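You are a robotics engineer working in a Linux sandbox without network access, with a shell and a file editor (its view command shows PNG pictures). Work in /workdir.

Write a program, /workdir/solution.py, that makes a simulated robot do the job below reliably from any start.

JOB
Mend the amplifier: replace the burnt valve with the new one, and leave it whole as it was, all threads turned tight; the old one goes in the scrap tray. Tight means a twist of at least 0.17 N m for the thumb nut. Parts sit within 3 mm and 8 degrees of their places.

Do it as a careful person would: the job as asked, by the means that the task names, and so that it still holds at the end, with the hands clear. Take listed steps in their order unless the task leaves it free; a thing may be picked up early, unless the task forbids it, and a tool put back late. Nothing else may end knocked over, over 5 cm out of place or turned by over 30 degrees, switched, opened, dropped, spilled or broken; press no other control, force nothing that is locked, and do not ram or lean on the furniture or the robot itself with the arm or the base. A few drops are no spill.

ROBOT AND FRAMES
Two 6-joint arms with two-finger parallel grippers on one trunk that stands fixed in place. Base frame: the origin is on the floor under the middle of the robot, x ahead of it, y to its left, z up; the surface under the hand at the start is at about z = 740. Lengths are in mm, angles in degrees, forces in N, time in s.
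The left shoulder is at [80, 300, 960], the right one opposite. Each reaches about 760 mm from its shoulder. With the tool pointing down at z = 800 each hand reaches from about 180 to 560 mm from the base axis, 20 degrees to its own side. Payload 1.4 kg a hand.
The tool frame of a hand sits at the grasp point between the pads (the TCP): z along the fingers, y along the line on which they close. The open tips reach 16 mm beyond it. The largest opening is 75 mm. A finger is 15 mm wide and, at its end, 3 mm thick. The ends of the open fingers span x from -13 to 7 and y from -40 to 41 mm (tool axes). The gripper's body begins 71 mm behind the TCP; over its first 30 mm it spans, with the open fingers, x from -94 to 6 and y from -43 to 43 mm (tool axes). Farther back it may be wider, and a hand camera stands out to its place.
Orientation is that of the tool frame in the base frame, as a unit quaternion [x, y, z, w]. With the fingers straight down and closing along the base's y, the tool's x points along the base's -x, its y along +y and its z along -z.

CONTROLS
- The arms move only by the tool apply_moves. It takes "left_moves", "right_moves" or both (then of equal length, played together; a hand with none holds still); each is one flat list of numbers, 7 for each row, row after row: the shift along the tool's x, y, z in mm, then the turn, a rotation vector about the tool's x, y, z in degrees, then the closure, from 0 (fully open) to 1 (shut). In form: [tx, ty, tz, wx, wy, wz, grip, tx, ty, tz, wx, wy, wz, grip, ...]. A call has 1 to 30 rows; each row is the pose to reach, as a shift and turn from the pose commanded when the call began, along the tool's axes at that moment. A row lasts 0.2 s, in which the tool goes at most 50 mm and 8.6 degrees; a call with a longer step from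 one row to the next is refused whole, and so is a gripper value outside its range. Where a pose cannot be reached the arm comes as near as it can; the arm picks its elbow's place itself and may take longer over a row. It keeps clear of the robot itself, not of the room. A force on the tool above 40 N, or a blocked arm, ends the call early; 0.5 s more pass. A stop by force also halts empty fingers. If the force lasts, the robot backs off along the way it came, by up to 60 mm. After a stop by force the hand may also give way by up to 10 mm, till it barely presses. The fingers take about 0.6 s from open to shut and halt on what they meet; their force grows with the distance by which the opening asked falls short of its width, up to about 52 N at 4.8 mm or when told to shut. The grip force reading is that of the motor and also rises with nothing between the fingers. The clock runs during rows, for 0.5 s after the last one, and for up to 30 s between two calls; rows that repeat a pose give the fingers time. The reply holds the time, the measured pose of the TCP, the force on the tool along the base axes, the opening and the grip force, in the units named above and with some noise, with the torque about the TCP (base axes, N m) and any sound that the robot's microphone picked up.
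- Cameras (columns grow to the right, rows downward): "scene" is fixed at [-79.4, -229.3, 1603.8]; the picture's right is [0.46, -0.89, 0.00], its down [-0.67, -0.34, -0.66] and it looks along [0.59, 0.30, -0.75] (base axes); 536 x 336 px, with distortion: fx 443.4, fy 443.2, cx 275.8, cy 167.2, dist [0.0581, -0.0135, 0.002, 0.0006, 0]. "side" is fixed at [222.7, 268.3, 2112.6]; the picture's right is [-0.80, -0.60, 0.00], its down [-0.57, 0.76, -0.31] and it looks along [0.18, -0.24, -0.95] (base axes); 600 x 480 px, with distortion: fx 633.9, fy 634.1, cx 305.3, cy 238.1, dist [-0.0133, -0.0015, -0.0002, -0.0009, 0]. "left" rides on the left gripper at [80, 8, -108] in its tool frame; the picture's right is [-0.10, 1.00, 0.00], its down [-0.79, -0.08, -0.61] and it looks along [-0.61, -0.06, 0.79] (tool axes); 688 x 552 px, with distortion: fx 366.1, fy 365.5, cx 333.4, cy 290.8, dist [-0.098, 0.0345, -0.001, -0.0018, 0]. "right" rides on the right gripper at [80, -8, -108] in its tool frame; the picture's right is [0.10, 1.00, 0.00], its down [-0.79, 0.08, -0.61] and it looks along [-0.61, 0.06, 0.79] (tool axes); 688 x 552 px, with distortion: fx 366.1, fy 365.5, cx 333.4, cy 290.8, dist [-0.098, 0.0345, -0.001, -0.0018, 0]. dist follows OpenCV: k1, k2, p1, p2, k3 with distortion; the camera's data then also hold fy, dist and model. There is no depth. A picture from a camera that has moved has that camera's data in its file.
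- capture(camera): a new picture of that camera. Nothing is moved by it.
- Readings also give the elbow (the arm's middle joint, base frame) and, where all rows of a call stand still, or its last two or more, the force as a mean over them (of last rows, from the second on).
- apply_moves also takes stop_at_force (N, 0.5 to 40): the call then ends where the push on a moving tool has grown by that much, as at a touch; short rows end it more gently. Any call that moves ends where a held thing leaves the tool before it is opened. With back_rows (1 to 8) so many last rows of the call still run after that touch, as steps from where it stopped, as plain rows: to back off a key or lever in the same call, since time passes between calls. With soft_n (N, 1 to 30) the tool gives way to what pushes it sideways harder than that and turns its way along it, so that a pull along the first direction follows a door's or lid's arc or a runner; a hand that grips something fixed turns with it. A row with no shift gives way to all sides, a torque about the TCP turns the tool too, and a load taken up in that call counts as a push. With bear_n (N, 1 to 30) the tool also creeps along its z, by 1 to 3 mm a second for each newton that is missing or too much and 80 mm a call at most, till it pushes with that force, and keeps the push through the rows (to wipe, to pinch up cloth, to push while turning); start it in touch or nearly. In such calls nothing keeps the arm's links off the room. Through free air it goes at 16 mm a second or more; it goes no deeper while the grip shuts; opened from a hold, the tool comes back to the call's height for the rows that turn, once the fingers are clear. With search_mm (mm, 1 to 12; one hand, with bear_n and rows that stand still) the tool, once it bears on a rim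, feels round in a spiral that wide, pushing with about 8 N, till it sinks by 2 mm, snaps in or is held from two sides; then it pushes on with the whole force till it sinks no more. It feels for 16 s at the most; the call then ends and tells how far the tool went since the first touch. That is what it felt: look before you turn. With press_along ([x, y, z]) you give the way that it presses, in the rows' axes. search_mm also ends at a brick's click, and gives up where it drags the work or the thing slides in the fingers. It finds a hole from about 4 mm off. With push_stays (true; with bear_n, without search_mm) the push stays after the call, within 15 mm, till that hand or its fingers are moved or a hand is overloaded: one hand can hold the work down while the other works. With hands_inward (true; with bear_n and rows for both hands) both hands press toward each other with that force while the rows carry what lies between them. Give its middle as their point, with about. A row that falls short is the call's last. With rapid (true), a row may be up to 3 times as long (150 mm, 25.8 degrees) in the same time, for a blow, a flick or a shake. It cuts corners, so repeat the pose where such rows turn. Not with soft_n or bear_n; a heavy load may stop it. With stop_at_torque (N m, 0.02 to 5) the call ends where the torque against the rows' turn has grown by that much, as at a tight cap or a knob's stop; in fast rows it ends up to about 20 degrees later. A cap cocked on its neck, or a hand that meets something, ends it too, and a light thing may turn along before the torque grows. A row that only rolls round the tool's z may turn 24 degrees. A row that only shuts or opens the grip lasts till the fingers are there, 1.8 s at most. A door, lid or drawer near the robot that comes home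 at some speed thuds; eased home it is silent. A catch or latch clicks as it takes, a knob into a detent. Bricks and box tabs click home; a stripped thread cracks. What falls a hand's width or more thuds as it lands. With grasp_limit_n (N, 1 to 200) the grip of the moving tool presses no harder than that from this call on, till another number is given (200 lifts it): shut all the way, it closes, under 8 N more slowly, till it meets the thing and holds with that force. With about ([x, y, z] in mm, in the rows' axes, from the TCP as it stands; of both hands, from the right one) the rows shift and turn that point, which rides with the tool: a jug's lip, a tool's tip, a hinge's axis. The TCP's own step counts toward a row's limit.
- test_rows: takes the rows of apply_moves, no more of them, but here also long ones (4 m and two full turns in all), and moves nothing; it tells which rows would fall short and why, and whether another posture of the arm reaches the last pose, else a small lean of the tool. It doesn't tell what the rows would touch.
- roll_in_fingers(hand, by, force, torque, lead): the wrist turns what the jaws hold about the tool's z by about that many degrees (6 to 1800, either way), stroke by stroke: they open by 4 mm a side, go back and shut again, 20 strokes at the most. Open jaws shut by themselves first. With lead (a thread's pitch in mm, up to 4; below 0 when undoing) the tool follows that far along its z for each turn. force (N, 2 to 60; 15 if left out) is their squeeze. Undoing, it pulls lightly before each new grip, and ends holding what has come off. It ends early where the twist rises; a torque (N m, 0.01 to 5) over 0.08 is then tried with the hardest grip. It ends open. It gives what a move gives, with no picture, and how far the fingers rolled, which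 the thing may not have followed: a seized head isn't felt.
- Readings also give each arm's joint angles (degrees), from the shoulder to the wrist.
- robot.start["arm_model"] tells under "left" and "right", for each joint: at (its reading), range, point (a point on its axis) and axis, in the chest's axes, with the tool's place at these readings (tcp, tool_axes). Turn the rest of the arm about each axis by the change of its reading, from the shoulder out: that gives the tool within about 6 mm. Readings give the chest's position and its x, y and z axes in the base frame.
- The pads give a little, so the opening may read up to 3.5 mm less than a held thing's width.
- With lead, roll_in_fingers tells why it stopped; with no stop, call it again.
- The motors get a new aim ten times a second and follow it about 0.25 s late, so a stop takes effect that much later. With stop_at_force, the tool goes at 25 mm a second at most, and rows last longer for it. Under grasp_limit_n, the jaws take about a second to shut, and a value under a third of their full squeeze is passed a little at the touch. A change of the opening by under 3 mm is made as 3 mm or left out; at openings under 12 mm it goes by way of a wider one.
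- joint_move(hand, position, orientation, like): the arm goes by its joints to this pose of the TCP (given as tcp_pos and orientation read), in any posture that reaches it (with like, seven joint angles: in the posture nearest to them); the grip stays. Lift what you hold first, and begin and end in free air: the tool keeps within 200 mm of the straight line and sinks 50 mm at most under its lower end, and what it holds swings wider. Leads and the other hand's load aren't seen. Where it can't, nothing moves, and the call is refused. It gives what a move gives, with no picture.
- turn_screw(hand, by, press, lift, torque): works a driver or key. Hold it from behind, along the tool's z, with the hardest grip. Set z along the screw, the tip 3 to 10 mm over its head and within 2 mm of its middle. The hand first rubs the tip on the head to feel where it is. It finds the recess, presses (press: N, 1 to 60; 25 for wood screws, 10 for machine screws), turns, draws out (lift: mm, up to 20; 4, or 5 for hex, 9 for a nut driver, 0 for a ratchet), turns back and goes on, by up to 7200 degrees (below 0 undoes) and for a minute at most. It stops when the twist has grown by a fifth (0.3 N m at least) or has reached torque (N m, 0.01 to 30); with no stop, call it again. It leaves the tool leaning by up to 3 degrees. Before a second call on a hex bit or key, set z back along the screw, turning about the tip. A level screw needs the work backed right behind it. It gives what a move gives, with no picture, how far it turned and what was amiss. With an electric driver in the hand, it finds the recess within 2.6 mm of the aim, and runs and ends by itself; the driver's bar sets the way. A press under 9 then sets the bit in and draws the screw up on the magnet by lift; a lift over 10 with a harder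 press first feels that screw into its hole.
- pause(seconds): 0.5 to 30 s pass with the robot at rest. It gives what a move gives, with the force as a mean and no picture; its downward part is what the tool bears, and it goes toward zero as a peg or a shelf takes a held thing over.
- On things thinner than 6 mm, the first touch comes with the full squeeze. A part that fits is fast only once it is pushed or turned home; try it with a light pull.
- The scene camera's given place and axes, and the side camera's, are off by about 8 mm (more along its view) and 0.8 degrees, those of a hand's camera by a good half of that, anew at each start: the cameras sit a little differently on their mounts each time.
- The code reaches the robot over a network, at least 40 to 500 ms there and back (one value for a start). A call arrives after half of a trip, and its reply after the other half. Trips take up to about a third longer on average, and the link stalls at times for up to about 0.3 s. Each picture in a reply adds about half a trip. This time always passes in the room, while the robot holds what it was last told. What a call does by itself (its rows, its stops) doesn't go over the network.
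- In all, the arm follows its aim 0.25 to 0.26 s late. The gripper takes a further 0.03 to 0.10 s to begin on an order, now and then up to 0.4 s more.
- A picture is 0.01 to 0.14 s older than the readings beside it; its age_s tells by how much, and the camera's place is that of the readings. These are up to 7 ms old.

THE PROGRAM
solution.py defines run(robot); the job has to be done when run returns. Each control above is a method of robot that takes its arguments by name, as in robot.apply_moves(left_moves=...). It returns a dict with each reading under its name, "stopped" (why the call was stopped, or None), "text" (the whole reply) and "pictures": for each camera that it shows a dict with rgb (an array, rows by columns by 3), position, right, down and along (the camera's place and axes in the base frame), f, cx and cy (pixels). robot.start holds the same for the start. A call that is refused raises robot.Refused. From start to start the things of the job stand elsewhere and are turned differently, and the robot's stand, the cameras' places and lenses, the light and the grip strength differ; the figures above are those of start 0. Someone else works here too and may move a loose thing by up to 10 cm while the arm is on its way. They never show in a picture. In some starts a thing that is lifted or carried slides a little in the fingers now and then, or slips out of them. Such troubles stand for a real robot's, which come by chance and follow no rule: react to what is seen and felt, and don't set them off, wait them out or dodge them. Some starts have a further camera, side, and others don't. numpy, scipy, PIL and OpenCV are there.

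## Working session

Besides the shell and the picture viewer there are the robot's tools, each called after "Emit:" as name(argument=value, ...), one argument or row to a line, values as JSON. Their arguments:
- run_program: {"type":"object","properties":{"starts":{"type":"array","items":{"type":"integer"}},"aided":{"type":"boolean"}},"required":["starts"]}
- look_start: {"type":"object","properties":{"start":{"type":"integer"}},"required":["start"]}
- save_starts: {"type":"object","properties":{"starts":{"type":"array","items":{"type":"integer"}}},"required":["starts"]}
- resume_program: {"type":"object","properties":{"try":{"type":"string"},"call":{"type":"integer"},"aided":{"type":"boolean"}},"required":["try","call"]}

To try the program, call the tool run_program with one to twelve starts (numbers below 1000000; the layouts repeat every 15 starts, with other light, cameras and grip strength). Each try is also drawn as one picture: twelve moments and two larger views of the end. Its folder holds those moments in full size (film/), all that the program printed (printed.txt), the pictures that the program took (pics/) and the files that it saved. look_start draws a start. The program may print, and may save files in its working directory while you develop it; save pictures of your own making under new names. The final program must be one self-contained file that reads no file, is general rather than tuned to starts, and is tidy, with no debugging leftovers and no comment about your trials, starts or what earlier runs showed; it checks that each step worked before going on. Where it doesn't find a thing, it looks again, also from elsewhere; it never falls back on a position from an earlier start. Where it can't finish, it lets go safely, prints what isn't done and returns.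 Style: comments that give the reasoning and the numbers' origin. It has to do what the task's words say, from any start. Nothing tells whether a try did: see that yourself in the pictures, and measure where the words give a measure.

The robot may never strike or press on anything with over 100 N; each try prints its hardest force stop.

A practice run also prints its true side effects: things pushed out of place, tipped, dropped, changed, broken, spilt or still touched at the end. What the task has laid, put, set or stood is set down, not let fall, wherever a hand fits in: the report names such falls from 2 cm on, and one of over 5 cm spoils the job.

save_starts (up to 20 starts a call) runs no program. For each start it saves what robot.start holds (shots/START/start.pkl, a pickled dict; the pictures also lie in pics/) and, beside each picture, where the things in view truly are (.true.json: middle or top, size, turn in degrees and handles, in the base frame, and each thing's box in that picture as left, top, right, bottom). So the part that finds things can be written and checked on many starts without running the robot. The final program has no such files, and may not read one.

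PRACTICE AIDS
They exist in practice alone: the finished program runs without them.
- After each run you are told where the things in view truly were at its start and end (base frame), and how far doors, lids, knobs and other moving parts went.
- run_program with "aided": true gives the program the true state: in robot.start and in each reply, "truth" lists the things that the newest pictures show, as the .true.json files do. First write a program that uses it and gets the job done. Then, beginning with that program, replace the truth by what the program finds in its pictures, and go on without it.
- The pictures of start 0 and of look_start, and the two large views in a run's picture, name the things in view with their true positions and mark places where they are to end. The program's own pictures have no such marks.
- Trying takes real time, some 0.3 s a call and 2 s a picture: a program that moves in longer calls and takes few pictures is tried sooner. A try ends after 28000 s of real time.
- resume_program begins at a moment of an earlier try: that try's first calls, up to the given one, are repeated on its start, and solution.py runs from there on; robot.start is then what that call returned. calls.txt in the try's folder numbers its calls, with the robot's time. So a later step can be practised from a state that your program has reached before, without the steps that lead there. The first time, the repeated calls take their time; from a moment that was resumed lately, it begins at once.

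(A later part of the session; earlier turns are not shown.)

```bash
cd /workdir; sed -n 1,400p src/50_job.py
```

```text
# ---------------------------------------------------------------- finding things

def search(view, spots, model, footprint, share, turns, cell, spread, others=()):
    """The best fit (x, y, yaw, quality) of model(x, y, yaw) on the table, or None.  It is tried in all
    turns wherever spots of its colour cover the given share of its footprint."""
    low = np.array([50.0, -850.0])
    grid = np.histogram2d(*spots[:, :2].T, bins=[np.arange(low[0], 950, cell), np.arange(low[1], 850, cell)])[0]
    grid = (grid > 0).astype(np.float32)
    half = int(1.3 * np.abs(footprint).max() / cell) + 1
    (x0, x1, y0, y1), tried = footprint, []
    for yaw in turns:
        corners = apply(placed(0, 0, yaw), [(x0, y0, 0), (x1, y0, 0), (x1, y1, 0), (x0, y1, 0)])
        kernel = np.zeros((2 * half + 1, 2 * half + 1), np.float32)
        cv2.fillConvexPoly(kernel, np.int32(corners[:, 1::-1] / cell + half + 0.5), 1)
        cover = cv2.filter2D(grid, -1, kernel / kernel.sum(), borderType=cv2.BORDER_CONSTANT)
        cells = np.argwhere(cover > share)
        # Places that lie near each other share one outline.
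        for block in np.unique(cells // 28, axis=0):
            places = low + cell * (cells[(cells // 28 == block).all(1)] + 0.5)
            middle = places.mean(0)
            outline = Outline(view, model(*middle, yaw), border=100)
            if len(outline.points) > 12:
                pixels = view.project(outline.points + np.c_[places - middle, 0 * places[:, 0]][:, None])
                blur = 2 if cell * view.K[0, 0] < 4 * norm(outline.points[0] - view.eye) else 4
                score = view.edge_score(pixels, outline.gradients(), blur) / np.sqrt(len(outline.points))
                tried.append((score.max(), *places[score.argmax()], yaw))
    fits = []
    for _, x, y, yaw in sorted(tried, reverse=True)[:8]:
        bodies = model(x, y, yaw)
        pivot = Outline(view, bodies, border=100).points.mean(0)
        found = fit(view, bodies, spread, pivot, others)
        if found:
            pose = found.motion @ placed(x, y, yaw)
            # With little of the outline in view, a good match means little.
            quality = found.support / max(found.seen.sum(), 0.6 * len(Outline(view, bodies, border=300).points), 12)
            fits.append((quality, *apply(pose, pivot[2] * UP)[:2], bearing(pose[:2, 0]), found))
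    if not fits:
        return None
    quality, x, y, yaw, found = max(fits, key=lambda f: f[0])
    SHOW("search", view, found)
    return x, y, yaw, quality


def find_amplifier(view, solids):
    """Its chassis is the only large dark red thing.  The camera may be off by 8 mm and 0.8 degrees."""
    f = view.features
    red = (f[..., 1] - 0.9 * f[..., 2] > 0.35) & (view.hidden == 0)
    red = cv2.morphologyEx(red.astype(np.uint8), cv2.MORPH_OPEN, np.ones((2, 2), np.uint8))
    if not red.any():
        return None
    found = search(view, view.at_height(np.argwhere(red)[:, ::-1], DECK - 10),
                   lambda *place: [Body(solids, placed(*place), 7.0)], (-135, 135, -43, 107), 0.08,
                   range(0, 360, 6), 7.0, [8, 8, 8, 0.8, 0.8, 3])
    return found if found and found[3] > 0.22 else None


def yellow(view):
    return (view.features[..., 2] - view.features[..., 1] > 0.5) & (view.hidden == 0)


def find_tray(view):
    """It is yellow.  Its footprint lies inside its silhouette both at the height of its rim and at that
    of its foot; if that comes out too small, a part of it is hidden."""
    mask = cv2.morphologyEx(yellow(view).astype(np.uint8), cv2.MORPH_OPEN, np.ones((3, 3), np.uint8))
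    for contour in cv2.findContours(mask, cv2.RETR_EXTERNAL, cv2.CHAIN_APPROX_SIMPLE)[0]:
        if cv2.contourArea(contour) > 1500:
            rim, foot = (np.float32(view.at_height(cv2.convexHull(contour), z)[:, :2]) for z in (TRAY_RIM, TABLE + 3))
            area, footprint = cv2.intersectConvexConvex(rim, foot)
            if area > 0:
                (x, y), sides, yaw = cv2.minAreaRect(footprint)
                LOG("  tray", x, y, np.array(sides), yaw, area)
                if np.abs(np.sort(sides) - TRAY_SIZE).max() < 7 and area > 0.85 * TRAY_SIZE.prod():
                    return placed(x, y, yaw + 90 * (sides[0] > sides[1]))
    return None


def finger_tips(arm, view, pictures):
    """The camera's place relative to the open fingers, or None.  In the mean of many pictures the
    background blurs to an even tone, and the two dark tips stand out."""
    grey = np.mean(pictures, (0, 3), dtype=np.float32)
    tips = [(FINGER_TIP + (0, FULL_OPENING / 2, 0)) * (1, side, 1) for side in (-1, 1)]
    pixels = []
    for u, v in view.project(apply(view.pose @ inv(arm.given_mount), tips)).astype(int):
        patch = cv2.resize(grey[v - 45:v + 55, u - 50:u + 50], None, fx=4, fy=4, interpolation=cv2.INTER_CUBIC)
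        level = (np.percentile(patch[-40:], 10) + np.median(patch[:80])) / 2
        for _ in range(3):
            count, labels = cv2.connectedComponents((patch < level).astype(np.uint8))
            if count < 2:
                return None
            rows, columns = np.nonzero(labels == 1 + np.bincount(labels[-1], minlength=count)[1:].argmax())
            top = rows.min()
            middle = columns[rows < top + 12].mean()
            if not (24 < top < 370 and 12 < middle < 388):
                return None
            c = int(middle)
            above, below = patch[top - 20:top - 8, c - 12:c + 12], patch[top + 14:top + 28, c - 4:c + 4]
            level = (np.median(above) + np.median(below)) / 2
        pixels.append((u - 50 + (middle + 0.5) / 4 - 0.5, v - 45 + top / 4 - 0.5))
    rays = view.rays(pixels) @ view.pose[:3, :3] @ arm.given_mount[:3, :3].T
    a, b = rays * np.linalg.lstsq(np.c_[-rays[0], rays[1]], tips[1] - tips[0], rcond=None)[0][:, None]
    mount = frame((tips[0] + tips[1] - a - b) / 2, arm.given_mount[:3, :3])
    LOG("tips", np.array(pixels).ravel(), b - a, mount[:3, 3] - arm.given_mount[:3, 3], mount[:3, 3] - (motion(arm.errors[12:]) @ arm.given_mount)[:3, 3])
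    if norm(b - a - tips[1] + tips[0]) < 1.6 and norm(mount[:3, 3] - arm.given_mount[:3, 3]) < 30:
        return mount
    return None


def wood_colour(colours):
    """That of the table, which is warmer than most of what lies on it."""
    warmth = colours[:, 1] + colours[:, 2]
    return np.median(colours[warmth >= np.percentile(warmth, 40)], 0)


class CageSight:
    """What a picture tells of a fallen cage: rays that vote for or against its being there, and
    where there is bright steel like that of its handle."""

    # Its corners, then points along its handle.
    POINTS = np.array([*itertools.product(*CAGE_BOX.T), *itertools.product((-40, 40), [0], (900, 910)),
                       *itertools.product(range(-36, 37, 8), [0], HANDLE[2:])])

    def __init__(self, view, things, grey, steel):
        pixels = np.mgrid[3:view.width:7, 3:view.height:7].T.reshape(-1, 2)
        votes = 2 * view.sample(grey, pixels) - 1
        rays, self.votes = view.rays(pixels[np.abs(votes) > 0.1]), votes[np.abs(votes) > 0.1]
        self.view, self.steel = view, cv2.GaussianBlur(np.float32(steel), (0, 0), 3)
        self.rays, self.depths = np.float32(rays), np.float32(cast(things, view.eye, rays)[0])

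    def covered(self, poses):
        """Which rays meet the cage, in each of some poses."""
        back = inv(poses)
        eyes, enter, leave = back[:, :3, :3] @ self.view.eye + back[:, :3, 3], 0, self.depths
        for k in range(3):
            slopes = np.float32(back[:, k, :3]) @ self.rays.T + 1e-9
            a, b = (np.float32(side - eyes[:, k, None]) / slopes for side in CAGE_BOX[:, k])
            enter, leave = np.maximum(enter, np.minimum(a, b)), np.minimum(leave, np.maximum(a, b))
        return enter < leave

    def score(self, poses):
        """The box gets some 800 votes; the handle, which tells its top from its bottom, a tenth of that.
        No part can be below the table."""
        points = self.POINTS @ poses[:, :3, :3].swapaxes(1, 2) + poses[:, None, :3, 3]
        handle = self.view.sample(self.steel, self.view.project(points[:, 8:])).mean(1)
        return self.covered(poses) @ self.votes + 80 * handle - 5 * np.maximum(TABLE - points[..., 2].min(1), 0)

    def bears_out(self, pose):
        votes = self.votes[self.covered(pose[None])[0]]
        LOG("   cage votes", len(votes), round(votes.sum()), round(self.votes[self.votes > 0].sum()))
        return votes.sum() > max(150, 0.6 * len(votes))


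def climb(score, pose, spread, pivot):
    """The pose of the highest score near a pose, and that score: random steps, each time spread
    as the best of the last ones were."""
    rng, root = np.random.default_rng(0), np.diag(spread)
    for _ in range(20):
        steps = rng.normal(size=(150, 6)) @ root.T
        best = steps[np.argsort(-score(pose @ np.array([motion(step, pivot) for step in steps])))[:20]]
        pose = pose @ motion(best.mean(0), pivot)
        root = np.linalg.cholesky(best.T @ best / len(best) + 0.02 * np.eye(6))
    return pose, score(pose[None])[0]


def sides_shown(pose, eyes):
    """Which degrees round a valve's base, counted from the model's line, face each eye well enough."""
    x, y, z = apply(inv(pose), np.atleast_2d(eyes)).T
    aside = np.abs(wrap(np.degrees(np.arctan2(x, -y))[:, None] - np.arange(360)))
    return (aside < 58) & (z < 2.5 * np.hypot(x, y))[:, None]


def white_line(view, pose, known):
    """The turn about its axis that brings the model's line onto that of a valve (or None), and
    the degrees at which it would have shown."""
    angles = np.radians(np.arange(360.0))
    normals = np.c_[np.sin(angles), -np.cos(angles), 0 * angles]
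    pixels = view.project(apply(pose, 15.8 * normals[:, None] + np.arange(4, 14.0)[:, None] * UP))
    shown = sides_shown(pose, view.eye)[0] & view.shows(pixels).all(1)
    grey = np.median(view.sample(view.smooth, pixels).mean(2), 1)
    # The line is 2 mm or 8 degrees wide with black on both sides; the sheen of lamps is much wider.
    sides = np.maximum(np.roll(grey, 10), np.roll(grey, -10))
    ridge = np.log((grey + 10) / (sides + 10)) * (np.roll(shown, 8) | np.roll(shown, -8))
    peak = int(ridge.argmax())
    LOG("  line", peak, ridge[peak], shown.sum(), shown[peak])
    # It takes a plainer sign where the base is seen edge on, or away from a line that is already known.
    if ridge[peak] < (0.6 if not shown[peak] or known and abs(wrap(peak)) > 12 else 0.35):
        return None, shown
    around = np.arange(peak - 9, peak + 10)
    weights = np.maximum(grey[around % 360] - (grey[peak] + sides[peak]) / 2, 0)
    return float(wrap(weights @ around / weights.sum())), shown


def backed(poses, by=45.0):
    """Tool poses drawn back from a grip, half along the fingers and half up."""
    poses = np.array(poses)
    poses[..., :3, 3] += by * unit(UP - poses[..., :3, 2])
    return poses


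def aslant(place, eyes):
    """For view_of: from half above."""
    return 90 - np.abs(np.degrees(np.arcsin(unit(eyes - place)[:, 2])) - 45)


def turned(pose, step):
    """A pose in all turns about its own z."""
    return np.asarray(pose)[..., None, :, :] @ np.array([placed(0, 0, yaw) for yaw in np.arange(0, 360, step)])


class Job:
    def __init__(self, robot):
        self.robot = robot
        self.arms = {hand: Arm(robot, hand) for hand in SIDE}
        self.arm = None
        self.amp, self.room = None, None      # the amplifier's pose: now, and as it was first found
        self.things = []                      # those whose place is known
        self.chassis, self.cage, self.stand, self.tray = map(Thing, ("chassis", "cage", "stand", "tray"))
        self.old, self.new, *self.nuts = map(Thing, ("burnt valve", "new valve", "nut", "nut"))
        self.held, self.grasp = None, None    # the thing in the hand and its pose in the tool frame
        self.lost = None                      # a thing that is being sought
        self.seen_pose = None                 # its pose as the last picture showed it
        self.unseen = np.ones(360, bool)      # degrees round the new valve where its line may yet be
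        self.scrapped = self.fitted = False   # how far the job has got
        self.closed, self.tight = True, list(self.nuts)
        self.trouble = None                   # what went wrong last, till it has been dealt with
        self.rng = np.random.default_rng(0)
        # Points of the table round the amplifier (in its frame), and which of them were seen bare.
        self.ground = np.mgrid[slice(*TABLE_TOP[:2], 6), slice(*TABLE_TOP[2:], 6), TABLE:TABLE + 1].reshape(3, -1).T
        self.bare = np.zeros(len(self.ground), bool)

    # -- the room

    def own_body(self):
        """Boxes: the robot's stand, mast and shoulder, with the 30 mm that its controls keep from them."""
        return [(np.eye(4), (-150, 173, -480, 480, 0, 927)), (np.eye(4), (-120, 60, -80, 80, 0, 1800)),
                (frame(shoulder(self.arm.hand)), (-60, 92, -87, 87, -60, 102))]

    def obstacles(self, *but):
        """Boxes: the robot with its other arm, the leaflet, the wall and the things."""
        idle = next(arm for arm in self.arms.values() if arm is not self.arm)
        centres, radii = idle.spheres(idle.q)
        low, high = (centres[0] - radii[:, None]).min(0), (centres[0] + radii[:, None]).max(0)
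        leaflet = self.room @ frame((0, TABLE_TOP[3], TABLE), rot(x=-20))    # it leans back by 20 to 35 degrees
        boxes = self.own_body() + [(np.eye(4), np.c_[low, high].ravel()), (leaflet, (-400, 700, 0, 400, -50, 350)),
                                   (self.room, (-900, -400, -900, 600, 0, 2000))]
        if not self.things:
            boxes.append((self.amp, (-130, 130, -53, 102, TABLE, 915)))
        elif self.lost:
            # It may be anywhere, but no higher than it was; the cage, on the valves, up to 995.
            top = np.clip(apply(self.lost.pose, HANDLE)[2] + 6, 930, 995) if self.lost is self.cage else 915
            boxes += [(self.amp, (-150, 150, -40 if self.lost in self.nuts else -100, 102, TABLE, top)),
                      (self.room, (-900, 900, -900, 900, 0, TABLE + self.lost.tallest))]
        return boxes + [box for thing in self.things if thing not in (self.held, *but) for box in thing.boxes()]

    def travel(self, goal):
        """Go through free air, above whatever small things lie about."""
        self.arm.travel(goal, self.obstacles() + [(self.room, (-900, 900, -900, 900, 0, TABLE + 20))])

    def over_table(self, points):
        x, y, _ = np.moveaxis(apply(inv(self.room), points), -1, 0)
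        return (TABLE_TOP[0] < x) & (x < TABLE_TOP[1]) & (TABLE_TOP[2] < y) & (y < TABLE_TOP[3])

    def on_table(self, thing):
        """Is it known to rest level on the table?"""
        centres, radii = thing.balls()
        return (thing in self.things and thing.is_level(thing.pose)
                and (apply(thing.pose, centres)[:, 2] - radii).min() < TABLE + 4)

    @property
    def socket(self):
        return self.amp @ frame(SOCKET * UP)

    @property
    def hole(self):
        """That of the block in which a valve can stand."""
        return self.stand.pose @ frame(STAND_TOP * UP)

    def stud(self, side):
        return self.amp @ frame((side * STUD_X, 0, CAGE_TOP))

    def outward(self, place):
        return bearing(place[:2] - shoulder(self.arm.hand)[:2])

    # -- looking

    def look(self):
        if self.held:
            self.held.pose = self.arm.pose @ self.grasp
        return self.arm.look()

    def in_sight(self, eye, points, *but):
        others = [thing for thing in self.things if thing not in but]
        return cast(others, eye, unit(points - eye))[0] > norm(points - eye, axis=1) - 3

    def view_of(self, target, thing=None, reach=(170, 260), worth=None):
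        """A picture of a place, if possible from within reach, and from as nearly above as the arm
        allows or from where a function of the camera's place is greatest (it must be above 0)."""
        arm, poses = self.arm, []
        tries = self.rng.uniform((-115, -40, -35, reach[0]), (115, 45, 35, reach[1] + 120), (2500, 4))
        for yaw, pitch, lean, far in tries:
            R = attitude(self.outward(target) + yaw, pitch, lean) @ arm.mount[:3, :3]
            poses.append(frame(target - far * unit(R @ (0, -0.42, 1)), R))    # above the finger tips
        eyes, poses = np.array(poses)[:, :3, 3], poses @ inv(arm.mount)
        q = arm.joints_for(poses)
        score = worth(eyes) if worth else np.degrees(np.arcsin(unit(eyes - target)[:, 2]))
        good = np.flatnonzero((slack(q) > 4) & (arm.clearance(q, self.obstacles()) > 20)
                              & (poses[:, 2, 3] > TABLE + 70) & (score > 0))
        if not len(good):
            raise NoView("no place to look from")
        cost = 0.1 * np.abs(q - arm.q).max(1) + 0.4 * np.maximum(tries[:, 3] - reach[1], 0) + 100 * strain(q) - score
        good = good[np.argsort(cost[good])]
        round_it = target + np.array([far * heading(angle) for far in (6, 25) for angle in (0, 90, 180, 270)])
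        self.travel(poses[max(good[:250], key=lambda i: self.in_sight(eyes[i], round_it, thing).sum())])
        return self.look()

    def view_aslant(self, thing):
        return self.view_of(apply(thing.pose, thing.middle), thing, worth=partial(aslant, thing.pose[:3, 3]))

    def match(self, view, things, spread, pivot, axes=np.eye(3)):
        """The fit of the things to a picture, or None.  spread: how far they may be off, along and about the axes."""
        others = [thing for thing in self.things if thing not in things]
        found = fit(view, things, np.kron(np.eye(2), axes) * spread, pivot, others, aloft=self.held in things)
        LOG("  match", things[0].name, found and (round(found.quality, 2), round(found.support), motion_of(found.motion, np.array(pivot)), round(found.shift, 1)))
        SHOW("match", view, found)
        return found if found and found.quality >= things[0].least and found.support >= 10 else None

    def refit(self, view, thing, shift, turn):
        """Correct the pose of a thing that rests on something, if the picture shows it there."""
        if found := self.match(view, [thing], [shift, shift, 0.8, 0.2, 0.2, turn], apply(thing.pose, thing.middle)):
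            thing.pose = found.motion @ thing.pose
        return bool(found)

    def confirm(self, thing, shift, turn):
        """The same from where the hand is, and else from elsewhere."""
        if not (self.refit(self.look(), thing, shift, turn)
                or self.refit(self.view_aslant(thing), thing, shift + 1, turn)):
            raise Trouble("the %s is not where it should be" % thing.name, thing)

    def open_table(self, view, *but):
        """Which ground points a picture shows, and their colour features less those of the wood."""
        points = apply(self.room, self.ground)
        pixels = view.project(points)
        sight = points - view.eye
        seen = view.shows(pixels) & (unit(sight) @ view.pose[:3, 2] > 0.6) & (norm(sight, axis=1) < 520)
        seen[seen] = self.in_sight(view.eye, points[seen], *but)
        if seen.sum() < 100:
            raise NoView("the table is hidden")
        colours = view.sample(view.features, pixels[seen])
        return seen, colours - wood_colour(colours)

    def note_bare(self, view):
        seen, tint = self.open_table(view)
        # Shade and sheen change the wood's brightness and fade it, but keep its hue.
        self.bare[seen] = (np.abs(tint[:, 1] - tint[:, 2]) < 0.3) & (np.abs(tint[:, 1] + tint[:, 2]) < 0.62)

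    def spot(self, view, thing):
        """Seek a thing all over the table in a picture; returns its pose or None."""
        if thing.name == "tray":
            return find_tray(view)
        seen, tint = self.open_table(view, thing)
        pose, footprint, height, turns, coloured = SOUGHT[thing.name]
        spots = apply(self.room, self.ground[seen][coloured(*tint.T)])
        # What is seen in front of the table lies nearer to the camera.
        spots += (view.eye - spots) * height / (view.eye[2] - TABLE)
        found = search(view, spots, lambda *place: [Body(thing.solids, pose(*place), 4.0)], footprint, 0.2, turns, 5.0,
                       [4, 4, 1, 0.2, 0.2, 4], [other for other in self.things if other is not thing])
        LOG("  spot", thing.name, found and (apply(inv(self.amp), (*found[:2], 0))[:2], round(wrap(found[2] - bearing(self.amp[:2, 0]))), round(found[3], 2)))
        return pose(*found[:3]) if found and found[3] > max(thing.least, 0.22) else None

    def sweep_table(self):
        """Pictures of the table round the amplifier."""
        for x, y in TABLE_SPOTS:
            with suppress(NoView):
                view = self.view_of(apply(self.room, (x, y, TABLE + 15)), reach=(240, 330))
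                self.note_bare(view)
                yield view

    def forget(self, thing):
        self.things = [other for other in self.things if other is not thing]
        self.lost = None if thing is self.lost else self.lost

    def lose(self, thing):
        self.forget(thing)
        self.lost = thing
        self.unseen |= thing is self.new

    def find(self, *missing):
        """Seek things all over the table."""
        for view in self.sweep_table():
            for thing in missing:
                if thing not in self.things and (pose := self.spot(view, thing)) is not None:
                    thing.pose = pose
                    self.things.append(thing)
            if all(thing in self.things for thing in missing):
                return
        raise Trouble("the %s is nowhere to be seen" % next(t.name for t in missing if t not in self.things))

    def locate(self, thing):
        """Measure from near where a thing is now on the table; it may have been moved."""
        for _ in range(4):
```

```bash
cd /workdir; awk '/STEP 1[2-9]/{p=1} p' runs/066_start311/log.txt | grep -v "settle" | cut -c1-210 | tail -110
```

```text
[448 1100s] STEP 12 screwing on a nut call 448 real 612.89
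[452 1106s]   match nut (0.38, 49, array([ 0.29, -0.44, -0.14, -0.01, -0.01,  0.  ]), 0.8)
[457 1115s]   grip nut 22.5
[463 1127s]   match nut (0.57, 45, array([-0.21, -0.05, -0.13,  0.27, -0.91,  0.  ]), 0.4)
[463 1127s]   truth off [ 0.8 -0.3 -0.4] z 926 tilt 0/0.3 yaw -55/-36
[463 1127s]   match cage (0.41, 278, array([-0.35,  0.72, -1.88,  0.03, -0.17,  0.06]), 1.6)
[467 1135s]   peck [0. 0.] [ 0.23  0.01 11.81] [0.47 0.03 5.81] [-0.94  0.03  0.69] off [ 1.8 -0.6  0.2] z 903 tilt 0/0.1 yaw -56/-37
[468 1136s]   lower [-1.13  0.21  0.26  0.06  0.21 -0.09] [-0.8, -0.4, 9.1] off [ 2.  -0.7  0.6] z 903 tilt 0/0.2 yaw -56/-37
[470 1142s] stroke [-0.07  0.49  2.13] 22.3
[476 1153s]   match cage (0.35, 235, array([-0.55, -0.25, -1.36, -0.05,  0.11,  0.02]), 2.0)
[476 1153s]   match nut (0.48, 63, array([ 0.62,  0.11, -0.05,  0.  ,  0.  ,  0.  ]), 1.0)
[480 1165s]   down -90 40 895.38 [-0.46  1.59 -1.69] 22.5 0.0 off [ 0.5  0.3 -0.4] z 902 tilt 0/0.1 yaw 32/-134
[484 1180s]   down -90 40 894.88 [-0.34  2.04 -0.94] 22.5 0.01 off [ 0.5  0.3 -0.9] z 901 tilt 0/0.1 yaw -149/-134
[488 1195s]   down -90 40 894.38 [-0.62  1.96 -0.88] 22.5 0.0 off [ 0.5  0.3 -0.4] z 901 tilt 0/0.1 yaw 32/-134
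[492 1210s]   down -90 40 893.88 [-0.71  2.23 -1.3 ] 22.5 0.03 off [ 0.5  0.3 -0.9] z 900 tilt 0/0.1 yaw -148/-134
[496 1224s]   down -90 40 893.38 [-0.44  1.96 -1.06] 22.5 0.01 off [ 0.5  0.3 -0.4] z 900 tilt 0/0.1 yaw 31/-134
[500 1239s]   down -90 40 892.88 [-0.68  2.27 -1.56] 22.5 -0.01 off [ 0.5  0.3 -0.9] z 899 tilt 0/0.1 yaw -148/-134
[504 1254s]   down -58 40 892.38 [-0.81  1.93 -1.08] 22.3 0.02 off [ 0.5  0.3 -0.4] z 899 tilt 0/0.1 yaw 64/-134
[505 1255s]   down -66 40 892.38 [-0.34  2.09 -0.86] 22.3 -0.03 off [ 0.5  0.3 -0.4] z 899 tilt 0/0.1 yaw 56/-134
[506 1257s]   down -74 40 892.38 [-0.42  2.36 -1.01] 22.3 0.0 off [ 0.5  0.3 -0.4] z 899 tilt 0/0.1 yaw 48/-134
[507 1258s]   down -82 40 892.38 [-0.5   2.44 -1.09] 22.3 -0.01 off [ 0.5  0.3 -0.4] z 899 tilt 0/0.1 yaw 40/-134
[508 1260s]   down -90 40 892.38 [-0.71  2.53 -1.09] 22.3 -0.01 off [ 0.5  0.3 -0.4] z 899 tilt 0/0.1 yaw 31/-134
[512 1274s]   down -58 40 891.88 [-0.78  1.79 -1.16] 22.3 -0.04 off [ 0.5  0.3 -0.9] z 898 tilt 0/0.1 yaw -116/-134
[513 1276s]   down -66 40 891.88 [-0.47  2.25 -0.95] 22.3 0.0 off [ 0.5  0.3 -0.9] z 898 tilt 0/0.1 yaw -124/-134
[514 1277s]   down -74 40 891.88 [-0.47  2.31 -1.06] 22.3 -0.01 off [ 0.5  0.3 -0.9] z 898 tilt 0/0.1 yaw -132/-134
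[515 1279s]   down -82 40 891.88 [-0.61  2.2  -1.05] 22.3 -0.01 off [ 0.5  0.3 -0.9] z 898 tilt 0/0.1 yaw -141/-134
[516 1280s]   down -90 40 891.88 [-0.76  2.29 -1.01] 22.3 -0.01 off [ 0.5  0.3 -0.9] z 898 tilt 0/0.1 yaw -149/-134
[520 1294s]   down -58 40 891.38 [-0.48  1.69 -0.86] 22.3 0.01 off [ 0.5  0.3 -0.4] z 898 tilt 0/0.1 yaw 63/-134
[521 1296s]   down -66 40 891.38 [-0.21  1.82 -0.57] 22.3 -0.01 off [ 0.5  0.3 -0.4] z 898 tilt 0/0.1 yaw 56/-134
[522 1297s]   down -74 40 891.38 [-0.27  1.92 -0.67] 22.3 -0.01 off [ 0.5  0.3 -0.4] z 898 tilt 0/0.1 yaw 47/-134
[523 1299s]   down -82 40 891.38 [-0.35  1.95 -0.86] 22.3 -0.06 off [ 0.5  0.3 -0.4] z 898 tilt 0/0.1 yaw 39/-134
[524 1300s]   down -90 40 891.38 [-0.64  2.01 -0.82] 22.3 -0.04 off [ 0.5  0.3 -0.4] z 898 tilt 0/0.1 yaw 31/-134
[528 1314s]   down -58 40 890.88 [-0.42  1.46 -1.84] 22.3 -0.04 off [ 0.5  0.3 -0.9] z 897 tilt 0/0.1 yaw -116/-134
[529 1316s]   down -66 40 890.88 [-0.03  1.59 -1.41] 22.3 0.0 off [ 0.5  0.3 -0.9] z 897 tilt 0/0.1 yaw -125/-134
[530 1318s]   down -74 40 890.88 [-0.24  2.02 -1.44] 22.3 0.0 off [ 0.5  0.3 -0.9] z 897 tilt 0/0.1 yaw -133/-134
[531 1319s]   down -82 40 890.88 [-0.46  1.96 -1.48] 22.3 -0.01 off [ 0.5  0.3 -0.9] z 897 tilt 0/0.1 yaw -141/-134
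[532 1321s]   down -90 40 890.88 [-0.53  1.88 -1.63] 22.3 -0.03 off [ 0.5  0.3 -0.9] z 897 tilt 0/0.1 yaw -149/-134
[536 1335s]   down -58 40 890.65 [-0.26  1.52 -1.35] 22.3 0.01 off [ 0.5  0.3 -0.7] z 897 tilt 0/0.1 yaw 63/-134
[537 1336s]   down -66 40 890.65 [ 0.08  1.73 -1.1 ] 22.3 -0.03 off [ 0.5  0.3 -0.7] z 897 tilt 0/0.1 yaw 55/-134
[538 1338s]   down -74 40 890.65 [-0.1   1.63 -1.3 ] 22.3 0.0 off [ 0.5  0.3 -0.7] z 897 tilt 0/0.1 yaw 47/-134
[539 1340s]   down -82 40 890.65 [-0.24  1.61 -1.35] 22.3 0.0 off [ 0.5  0.3 -0.7] z 897 tilt 0/0.1 yaw 39/-134
[540 1341s]   down -90 40 890.65 [-0.4   1.7  -1.23] 22.3 -0.04 off [ 0.5  0.3 -0.7] z 897 tilt 0/0.1 yaw 31/-134
[544 1355s]   down -58 40 890.65 [ 0.16  0.97 -0.61] 22.7 0.12 off [ 0.5  0.3 -0.7] z 897 tilt 0/0.1 yaw -91/-134
[545 1356s]   down -66 42 890.65 [ 1.24  0.15 -0.42] 22.1 0.15 off [ 0.5  0.3 -0.7] z 897 tilt 0/0.1 yaw -91/-134
[546 1358s]   down -74 44 890.65 [ 1.28 -0.46 -0.23] 22.3 0.36 off [ 0.5  0.3 -0.7] z 897 tilt 0/0.1 yaw -92/-134
[549 1362s] PRINT a nut is tight at 0.36 N m
[549 1362s] STEP 13 screwing on a nut call 549 real 758.3
[553 1369s]   match nut (0.4, 52, array([ 0.09, -0.11,  0.06, -0.  , -0.01,  0.  ]), 0.2)
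[558 1378s]   grip nut 22.7
[559 1380s]   TEXT apply_moves ['stopped in row 7 (right hand): the held thing left the tool; the commanded pose is now the measured one']
[559 1380s] TROUBLE the arm stopped: stopped in row 7 (right hand): the held thing left the tool; the commanded pose is now the measured one ['replace_nut', 'start_nut', 'rise', 'line', 'follow', 'run_joints', 
[566 1393s]   brass [([-149.0, -110.0, 749.0], 409)]
[572 1408s]   examine [-149.46 -109.03  751.41] [0.9  0.86 0.88] [392. 422. 412.] 1.7 1.8 0 0 {0: 387, 15: 372, 30: 350, 45: 349, 60: 313, 75: 285, 90: 292, 105: 287, 120: 297, 135: 313, 150: 309, 165: 326, 180
[572 1408s]   retrieved nut [-149.46 -109.03  749.64] off [-1.7 -2.1 -0. ] z 747 tilt 0/0.0 yaw -149/0
[576 1418s]   match nut (0.34, 44, array([ 0.61,  0.4 ,  0.32,  0.  , -0.02,  0.  ]), 1.2)
[584 1432s]   grip nut 22.3
[590 1445s]   match nut (0.64, 53, array([-0.28,  0.02,  1.41,  0.48, -1.03,  0.01]), 2.3)
[590 1445s]   truth off [-1.7  0.1 -1.1] z 925 tilt 0/0.3 yaw -153/-3
[590 1445s]   match cage (0.5, 134, array([ 0.5 , -0.15,  1.16, -0.19, -0.15, -0.09]), 2.0)
[598 1459s]   peck [0. 0.] [-0.86 -0.24 11.32] [-0.05  0.13  7.59] [-0.09  0.1   6.33] off [-0.8 -1.5  0.2] z 912 tilt 1/0.2 yaw -153/-3
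[604 1468s] EVENT slide held nut [1.7 0.  2.8] z 913.0 tilt 1 0
[606 1472s]   peck [-1.07 -0.9 ] [-1.01 -0.89 12.17] [ 0.54 -0.14 10.48] [ 0.23 -0.31  9.02] off [-1.1 -1.1 -2.4] z 912 tilt 1/0.4 yaw -154/-3
[610 1479s]   peck [-1.81 -1.14] [-2.16 -1.47 11.97] [-2.68 -1.75  9.61] [-3.12 -1.65  8.79] off [-0.8 -0.8 -2.2] z 912 tilt 0/0.2 yaw -154/-3
[614 1486s]   peck [-1.28 -0.87] [-0.79 -0.72 11.89] [ 0.19 -0.24 10.61] [-0.11 -0.15  8.72] off [-0.8 -1.2 -2.1] z 912 tilt 1/0.3 yaw -154/-3
[621 1498s]   peck [-1.81 -0.76] [-1.24 -0.6  10.96] [-0.6  -0.3   9.67] [-1.   -0.23  8.64] off [-0.8 -1.1 -2.1] z 912 tilt 1/0.7 yaw -154/-4
[627 1508s]   peck [0.41 0.72] [ 0.59  0.52 12.88] [0.97 1.06 8.74] [0.48 1.45 1.16] off [-1.4 -0.8 -3.6] z 903 tilt 0/0.3 yaw -154/-3
[628 1510s]   lower [ 0.63  1.51  0.33  0.38 -0.    0.03] [4.2, 3.0, 9.5] off [-1.5 -0.9 -2.7] z 903 tilt 0/0.3 yaw -154/-3
[630 1516s] stroke [-0.99 -0.13  1.64] 21.8
[636 1529s]   match cage (0.43, 127, array([ 0.35,  0.33,  1.92, -0.08,  0.16, -0.07]), 1.8)
[636 1529s]   match nut (0.44, 57, array([ 0.83,  0.4 , -0.31,  0.  ,  0.  ,  0.  ]), 1.5)
[641 1543s]   down -85 40 898.65 [-0.91  0.94 -3.23] 23.1 0.0 off [-1.6 -0.3 -3.7] z 902 tilt 0/0.1 yaw -44/-134
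[645 1559s]   down -85 40 898.18 [-0.78  1.4  -0.52] 22.7 0.01 off [-1.6 -0.3 -4.2] z 901 tilt 0/0.1 yaw 150/-134
[649 1575s]   down -85 40 897.71 [-0.52  1.18 -0.4 ] 22.3 0.0 off [-1.6 -0.3 -3.7] z 901 tilt 0/0.1 yaw -21/-134
[653 1591s]   down -85 40 897.24 [-0.47  0.88 -0.17] 23.1 -0.01 off [-1.6 -0.3 -4.2] z 900 tilt 0/0.1 yaw 169/-134
[657 1607s]   down -85 40 896.76 [-0.79  0.67 -0.51] 23.1 0.0 off [-1.6 -0.3 -3.8] z 900 tilt 0/0.1 yaw 0/-134
[661 1623s]   down -85 40 896.29 [-0.73  1.28 -0.27] 22.3 -0.02 off [-1.6 -0.3 -3.3] z 900 tilt 0/0.1 yaw -168/-134
[665 1639s]   down -85 40 895.82 [-0.22  0.7  -0.11] 22.9 0.0 off [-1.6 -0.3 -3.8] z 899 tilt 0/0.1 yaw 21/-134
[669 1655s]   down -85 40 895.35 [-0.22  1.75  0.33] 23.1 0.0 off [-1.6 -0.3 -3.3] z 899 tilt 0/0.1 yaw -148/-134
[675 1674s]   down -85 40 894.87 [-1.57  2.45 -0.42] 22.3 -0.01 off [-1.6 -0.3 -3.9] z 898 tilt 0/0.1 yaw 49/-134
[679 1689s]   down -85 40 894.4 [-1.02  1.58 -1.16] 22.9 -0.01 off [-1.6 -0.3 -3.4] z 898 tilt 0/0.1 yaw -123/-134
[683 1705s]   down -85 40 893.93 [-0.69  1.33 -1.51] 23.1 0.0 off [-1.6 -0.3 -3.9] z 897 tilt 0/0.1 yaw 68/-134
[687 1721s]   down -85 40 893.46 [-0.96  1.53 -1.22] 22.3 0.01 off [-1.6 -0.3 -3.5] z 897 tilt 0/0.1 yaw -96/-134
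[691 1736s]   down -85 40 892.99 [ 0.1   0.01 -0.9 ] 22.9 0.02 off [-1.6 -0.3 -3. ] z 897 tilt 0/0.1 yaw -176/-134
[695 1750s]   down -53 40 892.51 [-0.29  0.67 -1.4 ] 22.9 0.21 off [-1.6 -0.3 -2.5] z 897 tilt 0/0.1 yaw 171/-134
[696 1752s]   down -61 42 892.51 [ 0.36  0.36 -0.72] 22.7 0.04 off [-1.6 -0.3 -2.5] z 897 tilt 0/0.1 yaw 171/-134
[697 1754s]   down -69 42 892.51 [ 0.74  0.05 -0.72] 22.1 0.13 off [-1.6 -0.3 -2.5] z 897 tilt 0/0.1 yaw 171/-134
[698 1756s]   down -77 44 892.51 [ 0.2  -0.02 -0.63] 22.3 0.4 off [-1.6 -0.3 -2.5] z 897 tilt 0/0.1 yaw 171/-134
[701 1761s] PRINT a nut is tight at 0.40 N m
[701 1761s] STEP 14 clearing the hand call 701 real 904.11
[704 1776s] PRINT The amplifier is mended.
[704 1776s] real time 906.58
```

```bash
cd /workdir; sed -n 400,733p src/50_job.py
```

```text
        for _ in range(4):
            expected = apply(thing.pose, thing.middle)
            view = self.view_of(expected, thing, (200, 280))
            self.forget(thing)
            if (pose := self.spot(view, thing)) is None:
                if thing not in (self.stand, self.tray):
                    return self.retrieve(thing)
                self.find(thing)
                continue
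            thing.pose = pose
            self.things.append(thing)
            if norm((apply(pose, thing.middle) - expected)[:2]) < 25:
                return
        raise Trouble("the %s can't be made out" % thing.name)

    def on_amplifier(self, thing):
        return box_distance(apply(thing.pose, thing.middle), self.amp, (-130, 130, -38, 102, DECK, 930)) < 0

    def shift_amplifier(self, pose):
        """Correct its pose, and that of all that is on it."""
        for thing in self.things:
            if thing is not self.held and self.on_amplifier(thing):
                thing.pose = pose @ inv(self.amp) @ thing.pose
        self.amp = pose

    def near_chassis(self, view, pivot):
        """The amplifier's pose as it appears from the arm's present posture."""
        things = [self.cage, self.chassis] if self.seated(self.cage, self.amp) else [self.chassis]
        if not (found := self.match(view, things, [1.5, 1.5, 1.2, 0.2, 0.2, 0.3], apply(self.amp, pivot))):
            raise Trouble("the amplifier is not where it should be", self.chassis)
        return found.motion @ self.amp

    def locate_amplifier(self):
        view = self.view_of(apply(self.amp, (0, 20, 925)), reach=(150, 230))
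        found = find_amplifier(view, CHASSIS + (CAGE if self.seated(self.cage, self.amp) else INSIDE))
        LOG("  amp again", found, self.amp[:2, 3])
        if found and norm(found[:2] - self.amp[:2, 3]) > 6:
            self.shift_amplifier(placed(*found[:3]))
        self.shift_amplifier(self.near_chassis(view, (0, 0, 850)))

    def seated(self, thing, seat):
        """Is it known to stand in or on this seat, in whatever turn?"""
        off = apply(inv(seat), thing.pose[:3, 3])
        return (thing in self.things and thing is not self.held and between(thing.pose[:3, 2], UP) < 10
                and norm(off[:2]) < 6 and abs(off[2]) < 16)

    def free_places(self, thing, places):
        """The gap round a thing in each of some places on the table, to obstacles and to what isn't bare."""
        # A single cell that looks odd among bare ones is grain.
        bare = self.bare.reshape(len(np.unique(self.ground[:, 0])), -1).astype(np.uint8)
        gaps = 6 * cv2.distanceTransform(np.pad(cv2.medianBlur(bare, 3), 1), cv2.DIST_L2, 5)
        centres, radii = thing.balls()
        points = np.einsum("nij,sj->nsi", (inv(self.room) @ places)[:, :2], np.c_[centres, np.ones(len(radii))])
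        cells = np.clip(np.int32((points - self.ground[0, :2]) / 6 + 1.5), 0, np.array(gaps.shape) - 1)
        gaps = (gaps[cells[..., 0], cells[..., 1]] - radii).min(1)
        return np.minimum(gaps, thing.room(places, self.obstacles(thing)))

    # -- choosing grips

    def rate(self, poses, thing, lift, shut=False):
        """Merit of tool poses for taking or leaving a thing, with the ways back from there and up."""
        merit, obstacles = np.where(poses[..., 2, 2] < -0.3, 1.0, -9.0), self.obstacles(thing)
        opening = 0 if shut else thing.opening
        for way in (poses, backed(poses), raised(poses, lift)):
            good = merit > -1
            if good.any():
                merit[good] = np.minimum(merit[good], self.arm.merit(way[good], obstacles, opening))
        return merit

    def best_place(self, thing, grasp, places, lift, costs=0.0):
        """Of the places (arranged in any shape) for a thing that is held so, the best with its merit."""
        merit = self.rate(places @ inv(grasp), thing, lift) - costs
        best = np.unravel_index(merit.argmax(), merit.shape)
        return merit[best], places[best]

    def best_hold(self, thing, holds, hold_costs, places, lifts, place_costs=0.0):
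        """The best way to take a thing so that it can be put in one of the places, and its merit.
        holds: tool poses in the thing's frame; those in one row serve equally well for the places."""
        taking = self.rate(thing.pose @ holds, thing, lifts[0])
        best = -9.0, None
        for row in np.argsort(hold_costs - taking.max(1))[:150]:
            if taking[row].max() - hold_costs[row] <= max(best[0], -1):
                break
            hold = holds[row, taking[row].argmax()]
            putting = self.best_place(thing, inv(hold), places, lifts[1], place_costs)[0]
            best = max(best, (min(taking[row].max(), putting) - hold_costs[row], hold), key=lambda b: b[0])
        LOG("  hold", thing.name, best[0], best[1] is not None and (best[1][:3, 3], best[1][:3, 2]))
        return best

    # -- handling

    def take(self, thing, centred=True):
        """Note that a thing is in the fingers.  Its round part then lies midway between the pads."""
        grasp = inv(self.arm.pose) @ thing.pose
        point, axis = apply(grasp, thing.axle[0]), grasp[:3, :3] @ thing.axle[1]
        point = point - axis * (point @ axis)
        square = np.degrees(np.cross(axis, unit(axis * (1, 0, 1)))) * (abs(axis[1]) < 0.4)
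        self.held, self.grasp = thing, motion(centred * np.r_[0, -point[1], 0, square], point) @ grasp
        self.arm.load = thing.load(self.grasp)
        self.press(-thing.weight)

    def press(self, force):
        """From the next move on, push the held thing down (or draw it up) with this force."""
        self.arm.effort = -force * UP, apply(self.grasp, self.held.middle)

    def let_go(self):
        self.held.pose = self.arm.pose @ self.grasp
        self.arm.effort = NO_EFFORT
        self.arm.relax()
        self.arm.open_to(self.held.opening)
        self.held, self.arm.load = None, []

    def rise(self, height, step=8.0):
        self.arm.line(raised(self.arm.pose, height), step, learn=False)

    def back_off(self):
        """Draw the open hand away from what it has let go, as far as the joints and the robot's body allow."""
        arm, here = self.arm, self.arm.pose
        for goal in (backed(here), raised(here, 35), backed(here, 25), raised(here, 20), backed(here, 10)):
            gaps = arm.clearance(arm.joints_for([here, *blend(here, goal, 5)]), self.own_body())
            if gaps[1:].min() > np.clip(gaps[0], -90, 0) - 1:
                return arm.line(goal, learn=False)

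    def pick(self, thing, hold, force, turn=2.0):
        arm = self.arm
        arm.open_to(thing.opening)
        self.travel(backed(thing.pose @ hold))
        if self.seated(thing, self.socket):
            thing.pose = self.near_chassis(self.look(), SOCKET * UP) @ inv(self.amp) @ thing.pose
        elif thing in (self.old, self.new) or thing.is_level(thing.pose):    # the others lie aslant as just measured
            self.confirm(thing, 2.5, turn)
        if norm((backed(thing.pose @ hold) - arm.pose)[:3, 3]) > 15:
            self.travel(backed(thing.pose @ hold))
        arm.approach(thing.pose @ hold, level=1.0, height=1.5, turn=1.5, tries=5)
        width = arm.grip(force)
        LOG("  grip", thing.name, width)
        if not thing.fills(width):
            raise Trouble("the fingers missed the %s" % thing.name, thing)
        self.take(thing)

    def lift_of(self, thing):
        """How far it has to rise to be clear of what is round it."""
        return max(885 - apply(thing.pose, thing.middle)[2], 30) if self.on_amplifier(thing) else 30

    def fetch(self, thing, holds, hold_costs, places, place_costs, force):
        """Take a loose thing so that it can be put in one of the places, and lift it."""
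        lift = self.lift_of(thing)
        merit, hold = self.best_hold(thing, holds, hold_costs, places, (lift, 30), place_costs)
        if merit < -0.9:
            raise Trouble("no grip on the %s" % thing.name, thing)
        self.pick(thing, hold, force)
        self.rise(lift)

    def check_grasp(self, plain=5):
        """See that the held thing lies in the fingers as it did.  It can only slide and turn between
        the pads.  One picture tells depth poorly, so a change counts only if it shows plainly."""
        thing, view, pose = self.held, self.look(), self.arm.pose
        if not thing.fills(self.arm.opening):
            raise Trouble("the %s has slipped out of the fingers" % thing.name, thing)
        found = self.match(view, [thing], [3, 0.7, 3, 0.7, 4, 0.7], pose[:3, 3], pose[:3, :3])
        LOG("  truth", TRUE(self, thing))
        self.seen_pose = found.motion @ thing.pose if found else thing.pose
        if found and found.shift > plain:
            thing.pose = self.seen_pose
            self.take(thing, centred=plain > 0)
        return view

    def lower(self, place, force=2.0, within=5.0):
        """Bring the held thing straight down till it rests on its place."""
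        for force in (force, 2 * force):
            self.press(force)
            self.rise(-2 - max(self.height_over(place), 0), step=2)
            LOG("  lower", motion_of(self.arm.pose @ self.grasp @ inv(place), place[:3, 3]), self.arm.reply[self.arm.hand + "_contact_force"], TRUE(self, self.held))
            if self.height_over(place) < 1.5:
                return
        if self.height_over(place) > within:
            raise Trouble("the %s doesn't come down" % self.held.name)

    def set_down(self, place):
        """Put the held thing on something flat."""
        (self.carry_nut if self.held in self.nuts else self.travel)(raised(place, 30) @ inv(self.grasp))
        self.check_grasp()
        self.arm.approach(raised(place, 5) @ inv(self.grasp), level=1.2, height=2.5, turn=1.5, tries=3)
        self.lower(place, within=12)
        self.let_go()
        self.back_off()

    def insert(self, seat, entry, tip, play=1.2, turn=1.0, keyed=False):
        """Feel the held thing into or onto its seat, which its tip first meets from entry mm above.
        The fits take it from about play mm off, and pictures and joints are each good to about a
        millimetre; along a flat line of sight only to two or three.  So it is tried with a light touch,
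        each time where the seat is then most likely to be."""
        arm, point = self.arm, apply(self.grasp, tip)
        sight = unit(apply(seat, tip) - (arm.pose @ arm.mount)[:3, 3])
        along = unit(sight[:2])
        axes = np.array([along / np.clip(norm(sight[:2]) / abs(sight[2]), 1.3, 2.4), along[::-1] * (-1, 1) / 1.1])
        cells = np.mgrid[-7:7.1:0.25, -7:7.1:0.25].reshape(2, -1).T
        chance, drift = (1 + ((cells @ axes.T) ** 2).sum(1) / 5) ** -3.5, np.zeros(2)
        rim = entry + 2

        def offset():
            return apply(arm.pose, point) - apply(seat, tip)

        for _ in range(14):
            aim = cells[chance.argmax()] - drift
            above = frame((*aim, entry + 4)) @ seat @ inv(self.grasp)
            arm.approach(above, point, level=0.6, height=1.6, turn=turn, tries=4)
            # A plain drop leaves the joints at rest that could carry the tip sideways.
            start = offset()
            self.rise(entry - 2.5 - start[2], step=1.5)
            landed = offset()
            self.press(2.5)
            self.rise(-4, step=2)
            # On the rim the arm gives by up to 4 mm, so only half of the way in counts.
            if entry / 2 < offset()[2] < entry - 2.5:
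                self.rise(-4, step=2)
            LOG("  peck", aim, start, landed, offset(), TRUE(self, self.held))
            # A keyed thing that stands a little lower than on the rim has its spigot in, but not its pins.
            rim = max(rim, offset()[2])
            if offset()[2] < entry / 2 or keyed and offset()[2] < rim - 1.8 and self.find_key(seat, entry):
                return
            for place in (landed, offset()):
                chance *= 1 - 0.7 * np.exp(-((cells - place[:2]) ** 2).sum(1) / (2 * (0.72 * play) ** 2))
            drift += 0.4 * ((landed - start)[:2] - drift)
            self.press(-self.held.weight)
            self.rise(entry + 3 - offset()[2], step=2)
        raise Trouble("the %s doesn't go in" % self.held.name)

    def find_key(self, seat, entry):
        """Turn the pressed valve to and fro till it sinks.  Its pins go in from 4 degrees off, and
        the next pin is 45 degrees on."""
        start = self.arm.pose @ self.grasp
        for angle in (6, -6, 12, -12, 18, -18, 0):
            self.arm.line(start @ placed(0, 0, angle, -3) @ inv(self.grasp), step=4, learn=False)
            LOG("  key", angle, self.height_over(seat), TRUE(self, self.held))
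            if self.height_over(seat) < entry - 4:
                self.grasp = self.grasp @ placed(0, 0, -angle)
                return True
        return False

    def push(self, force):
        """Press the held thing down on what it has entered, leaving it free to follow sideways."""
        self.press(force)
        self.rise(-3, step=1)

    def height_over(self, place):
        return (self.arm.pose @ self.grasp - place)[2, 3]

    # -- getting to know the place

    def find_work(self):
        """The amplifier's rough place, from the fixed cameras or else from those of the hands."""
        for arm in self.arms.values():
            arm.sure = True    # the rough aim is near enough for a move that is a plain shift
            arm.line(raised(arm.pose, 985 - arm.pose[2, 3]), step=25, learn=False)
            arm.sure = False
        found = [find_amplifier(View(self.robot.capture(camera=camera)["pictures"][camera]), CLOSED)
                 for camera in self.robot.start["pictures"] if camera not in SIDE]
        for arm in self.arms.values():
            for yaw in (0, -35, -70):
                if not any(found):
                    arm.line(frame((280, 300 * SIDE[arm.hand], 1010), attitude(yaw * SIDE[arm.hand], 45)), step=25)
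                    found.append(find_amplifier(arm.look(), CLOSED))
        LOG("amp", found)
        if not any(found):
            raise Trouble("the amplifier is nowhere to be seen")
        self.amp = self.room = placed(*max(filter(None, found), key=lambda f: f[3])[:3])
        self.arm = min(self.arms.values(), key=lambda arm: norm(shoulder(arm.hand)[:2] - self.amp[:2, 3]))

    def calibrate(self):
        """Learn the arm's errors and the amplifier's place together, from pictures in varied postures."""
        arm, rough = self.arm, self.amp
        deviation = np.r_[arm.UNKNOWN, 18, 18, 3]
        # What no offset explains (flex and play) is about 0.4 mm and 0.1 degree.
        scatter = np.diag(np.array([0.4, 0.4, 0.45, 0.11, 0.11, 0.11]) ** 2)
        pivot = np.array([0, 0, 860.0])

        def seen_amp(q, x):
            return inv(arm.camera_pose(q, x[:-3])) @ rough @ placed(*x[-3:])

        def slopes(q, x):
            back = inv(seen_amp(q, x))
            return np.transpose([motion_of(back @ seen_amp(q, x + d), pivot) for d in 0.01 * np.eye(len(x))]) / 0.01

        x, covariance, sightings, pictures = 0 * deviation, np.diag(deviation ** 2), [], []
        rng = np.random.default_rng(0)
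        for _ in range(18):
            if len(sightings) >= 10 and (mount := finger_tips(arm, view, pictures)) is not None:
                arm.mount = mount
                self.room = self.chassis.pose = self.cage.pose = self.amp
                self.old.pose = self.socket
                for nut, side in zip(self.nuts, (1, -1)):
                    nut.pose = self.stud(side)
                self.things = [self.chassis, self.cage, self.old, *self.nuts]
                return
            # Of some postures that show the amplifier above the fingers, take the one that tells most.
            poses = []
            for _ in range(500):
                out = bearing(self.amp[:2, 3] - shoulder(arm.hand)[:2])
                R = attitude(out + rng.uniform(-95, 95), rng.uniform(-5, 45), rng.uniform(-30, 30)) @ arm.mount[:3, :3]
                ray = R @ (rng.uniform(-0.15, 0.15), rng.uniform(-0.45, -0.3), 1)
                eye = apply(self.amp, (rng.uniform(-40, 40), 15, 850)) - rng.uniform(190, 260) * ray
                poses.append(frame(eye, R) @ inv(arm.mount))
            qs, gap = arm.joints_for(poses), 30 if sightings else 55
            good = np.flatnonzero((arm.clearance(qs, self.obstacles()) > gap) & (slack(qs) > 5) & (strain(qs) == 0)
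                                  & ((poses @ arm.mount)[:, 2, 3] > 960))[:25]
            gains = [np.linalg.slogdet((J := slopes(qs[i], x)) @ covariance @ J.T + scatter)[1]
                     - 0.002 * np.abs(qs[i] - arm.q).max() for i in good]
            arm.travel(poses[good[np.argmax(gains)]], self.obstacles(), gap - 5)
            view, q = arm.look(), arm.joints
            pictures.append(view.rgb)
            # Fit in the amplifier's frame, where the pose's uncertainty is known.
            view.pose = inv(seen_amp(q, x))
            J = slopes(q, x)
            spread = np.linalg.cholesky(J @ covariance @ J.T + 6 * scatter)
            found = fit(view, [Body(CLOSED + SLOTS)], spread, pivot)
            LOG("cal", q.round(), found and (round(found.quality, 2), round(found.support), found.z))
            SHOW("cal", view, found)
            if not found or found.quality < 0.3 or found.support < 60:
                continue
            weight = inv(inv(found.information + 1e-3 * np.eye(6)) + scatter)
            sightings.append((q, seen_amp(q, x) @ found.motion, weight))
            for _ in range(3):
                H, g = np.diag(deviation ** -2.0), -x / deviation ** 2
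                for q, seen, weight in sightings:
                    J, miss = slopes(q, x), motion_of(inv(seen_amp(q, x)) @ seen, pivot)
                    weight = weight / (1 + miss @ weight @ miss / 30) if len(sightings) > 3 else weight
                    H, g = H + J.T @ weight @ J, g + J.T @ weight @ miss
                covariance = inv(H)
                x = x + covariance @ g
            arm.errors, self.amp = x[:-3], rough @ placed(*x[-3:])
            LOG("   x", x, np.array([motion_of(inv(seen_amp(q, x)) @ seen, pivot) for q, seen, _ in sightings]).std(0))
        raise Trouble("could not measure the arm against the amplifier")
```

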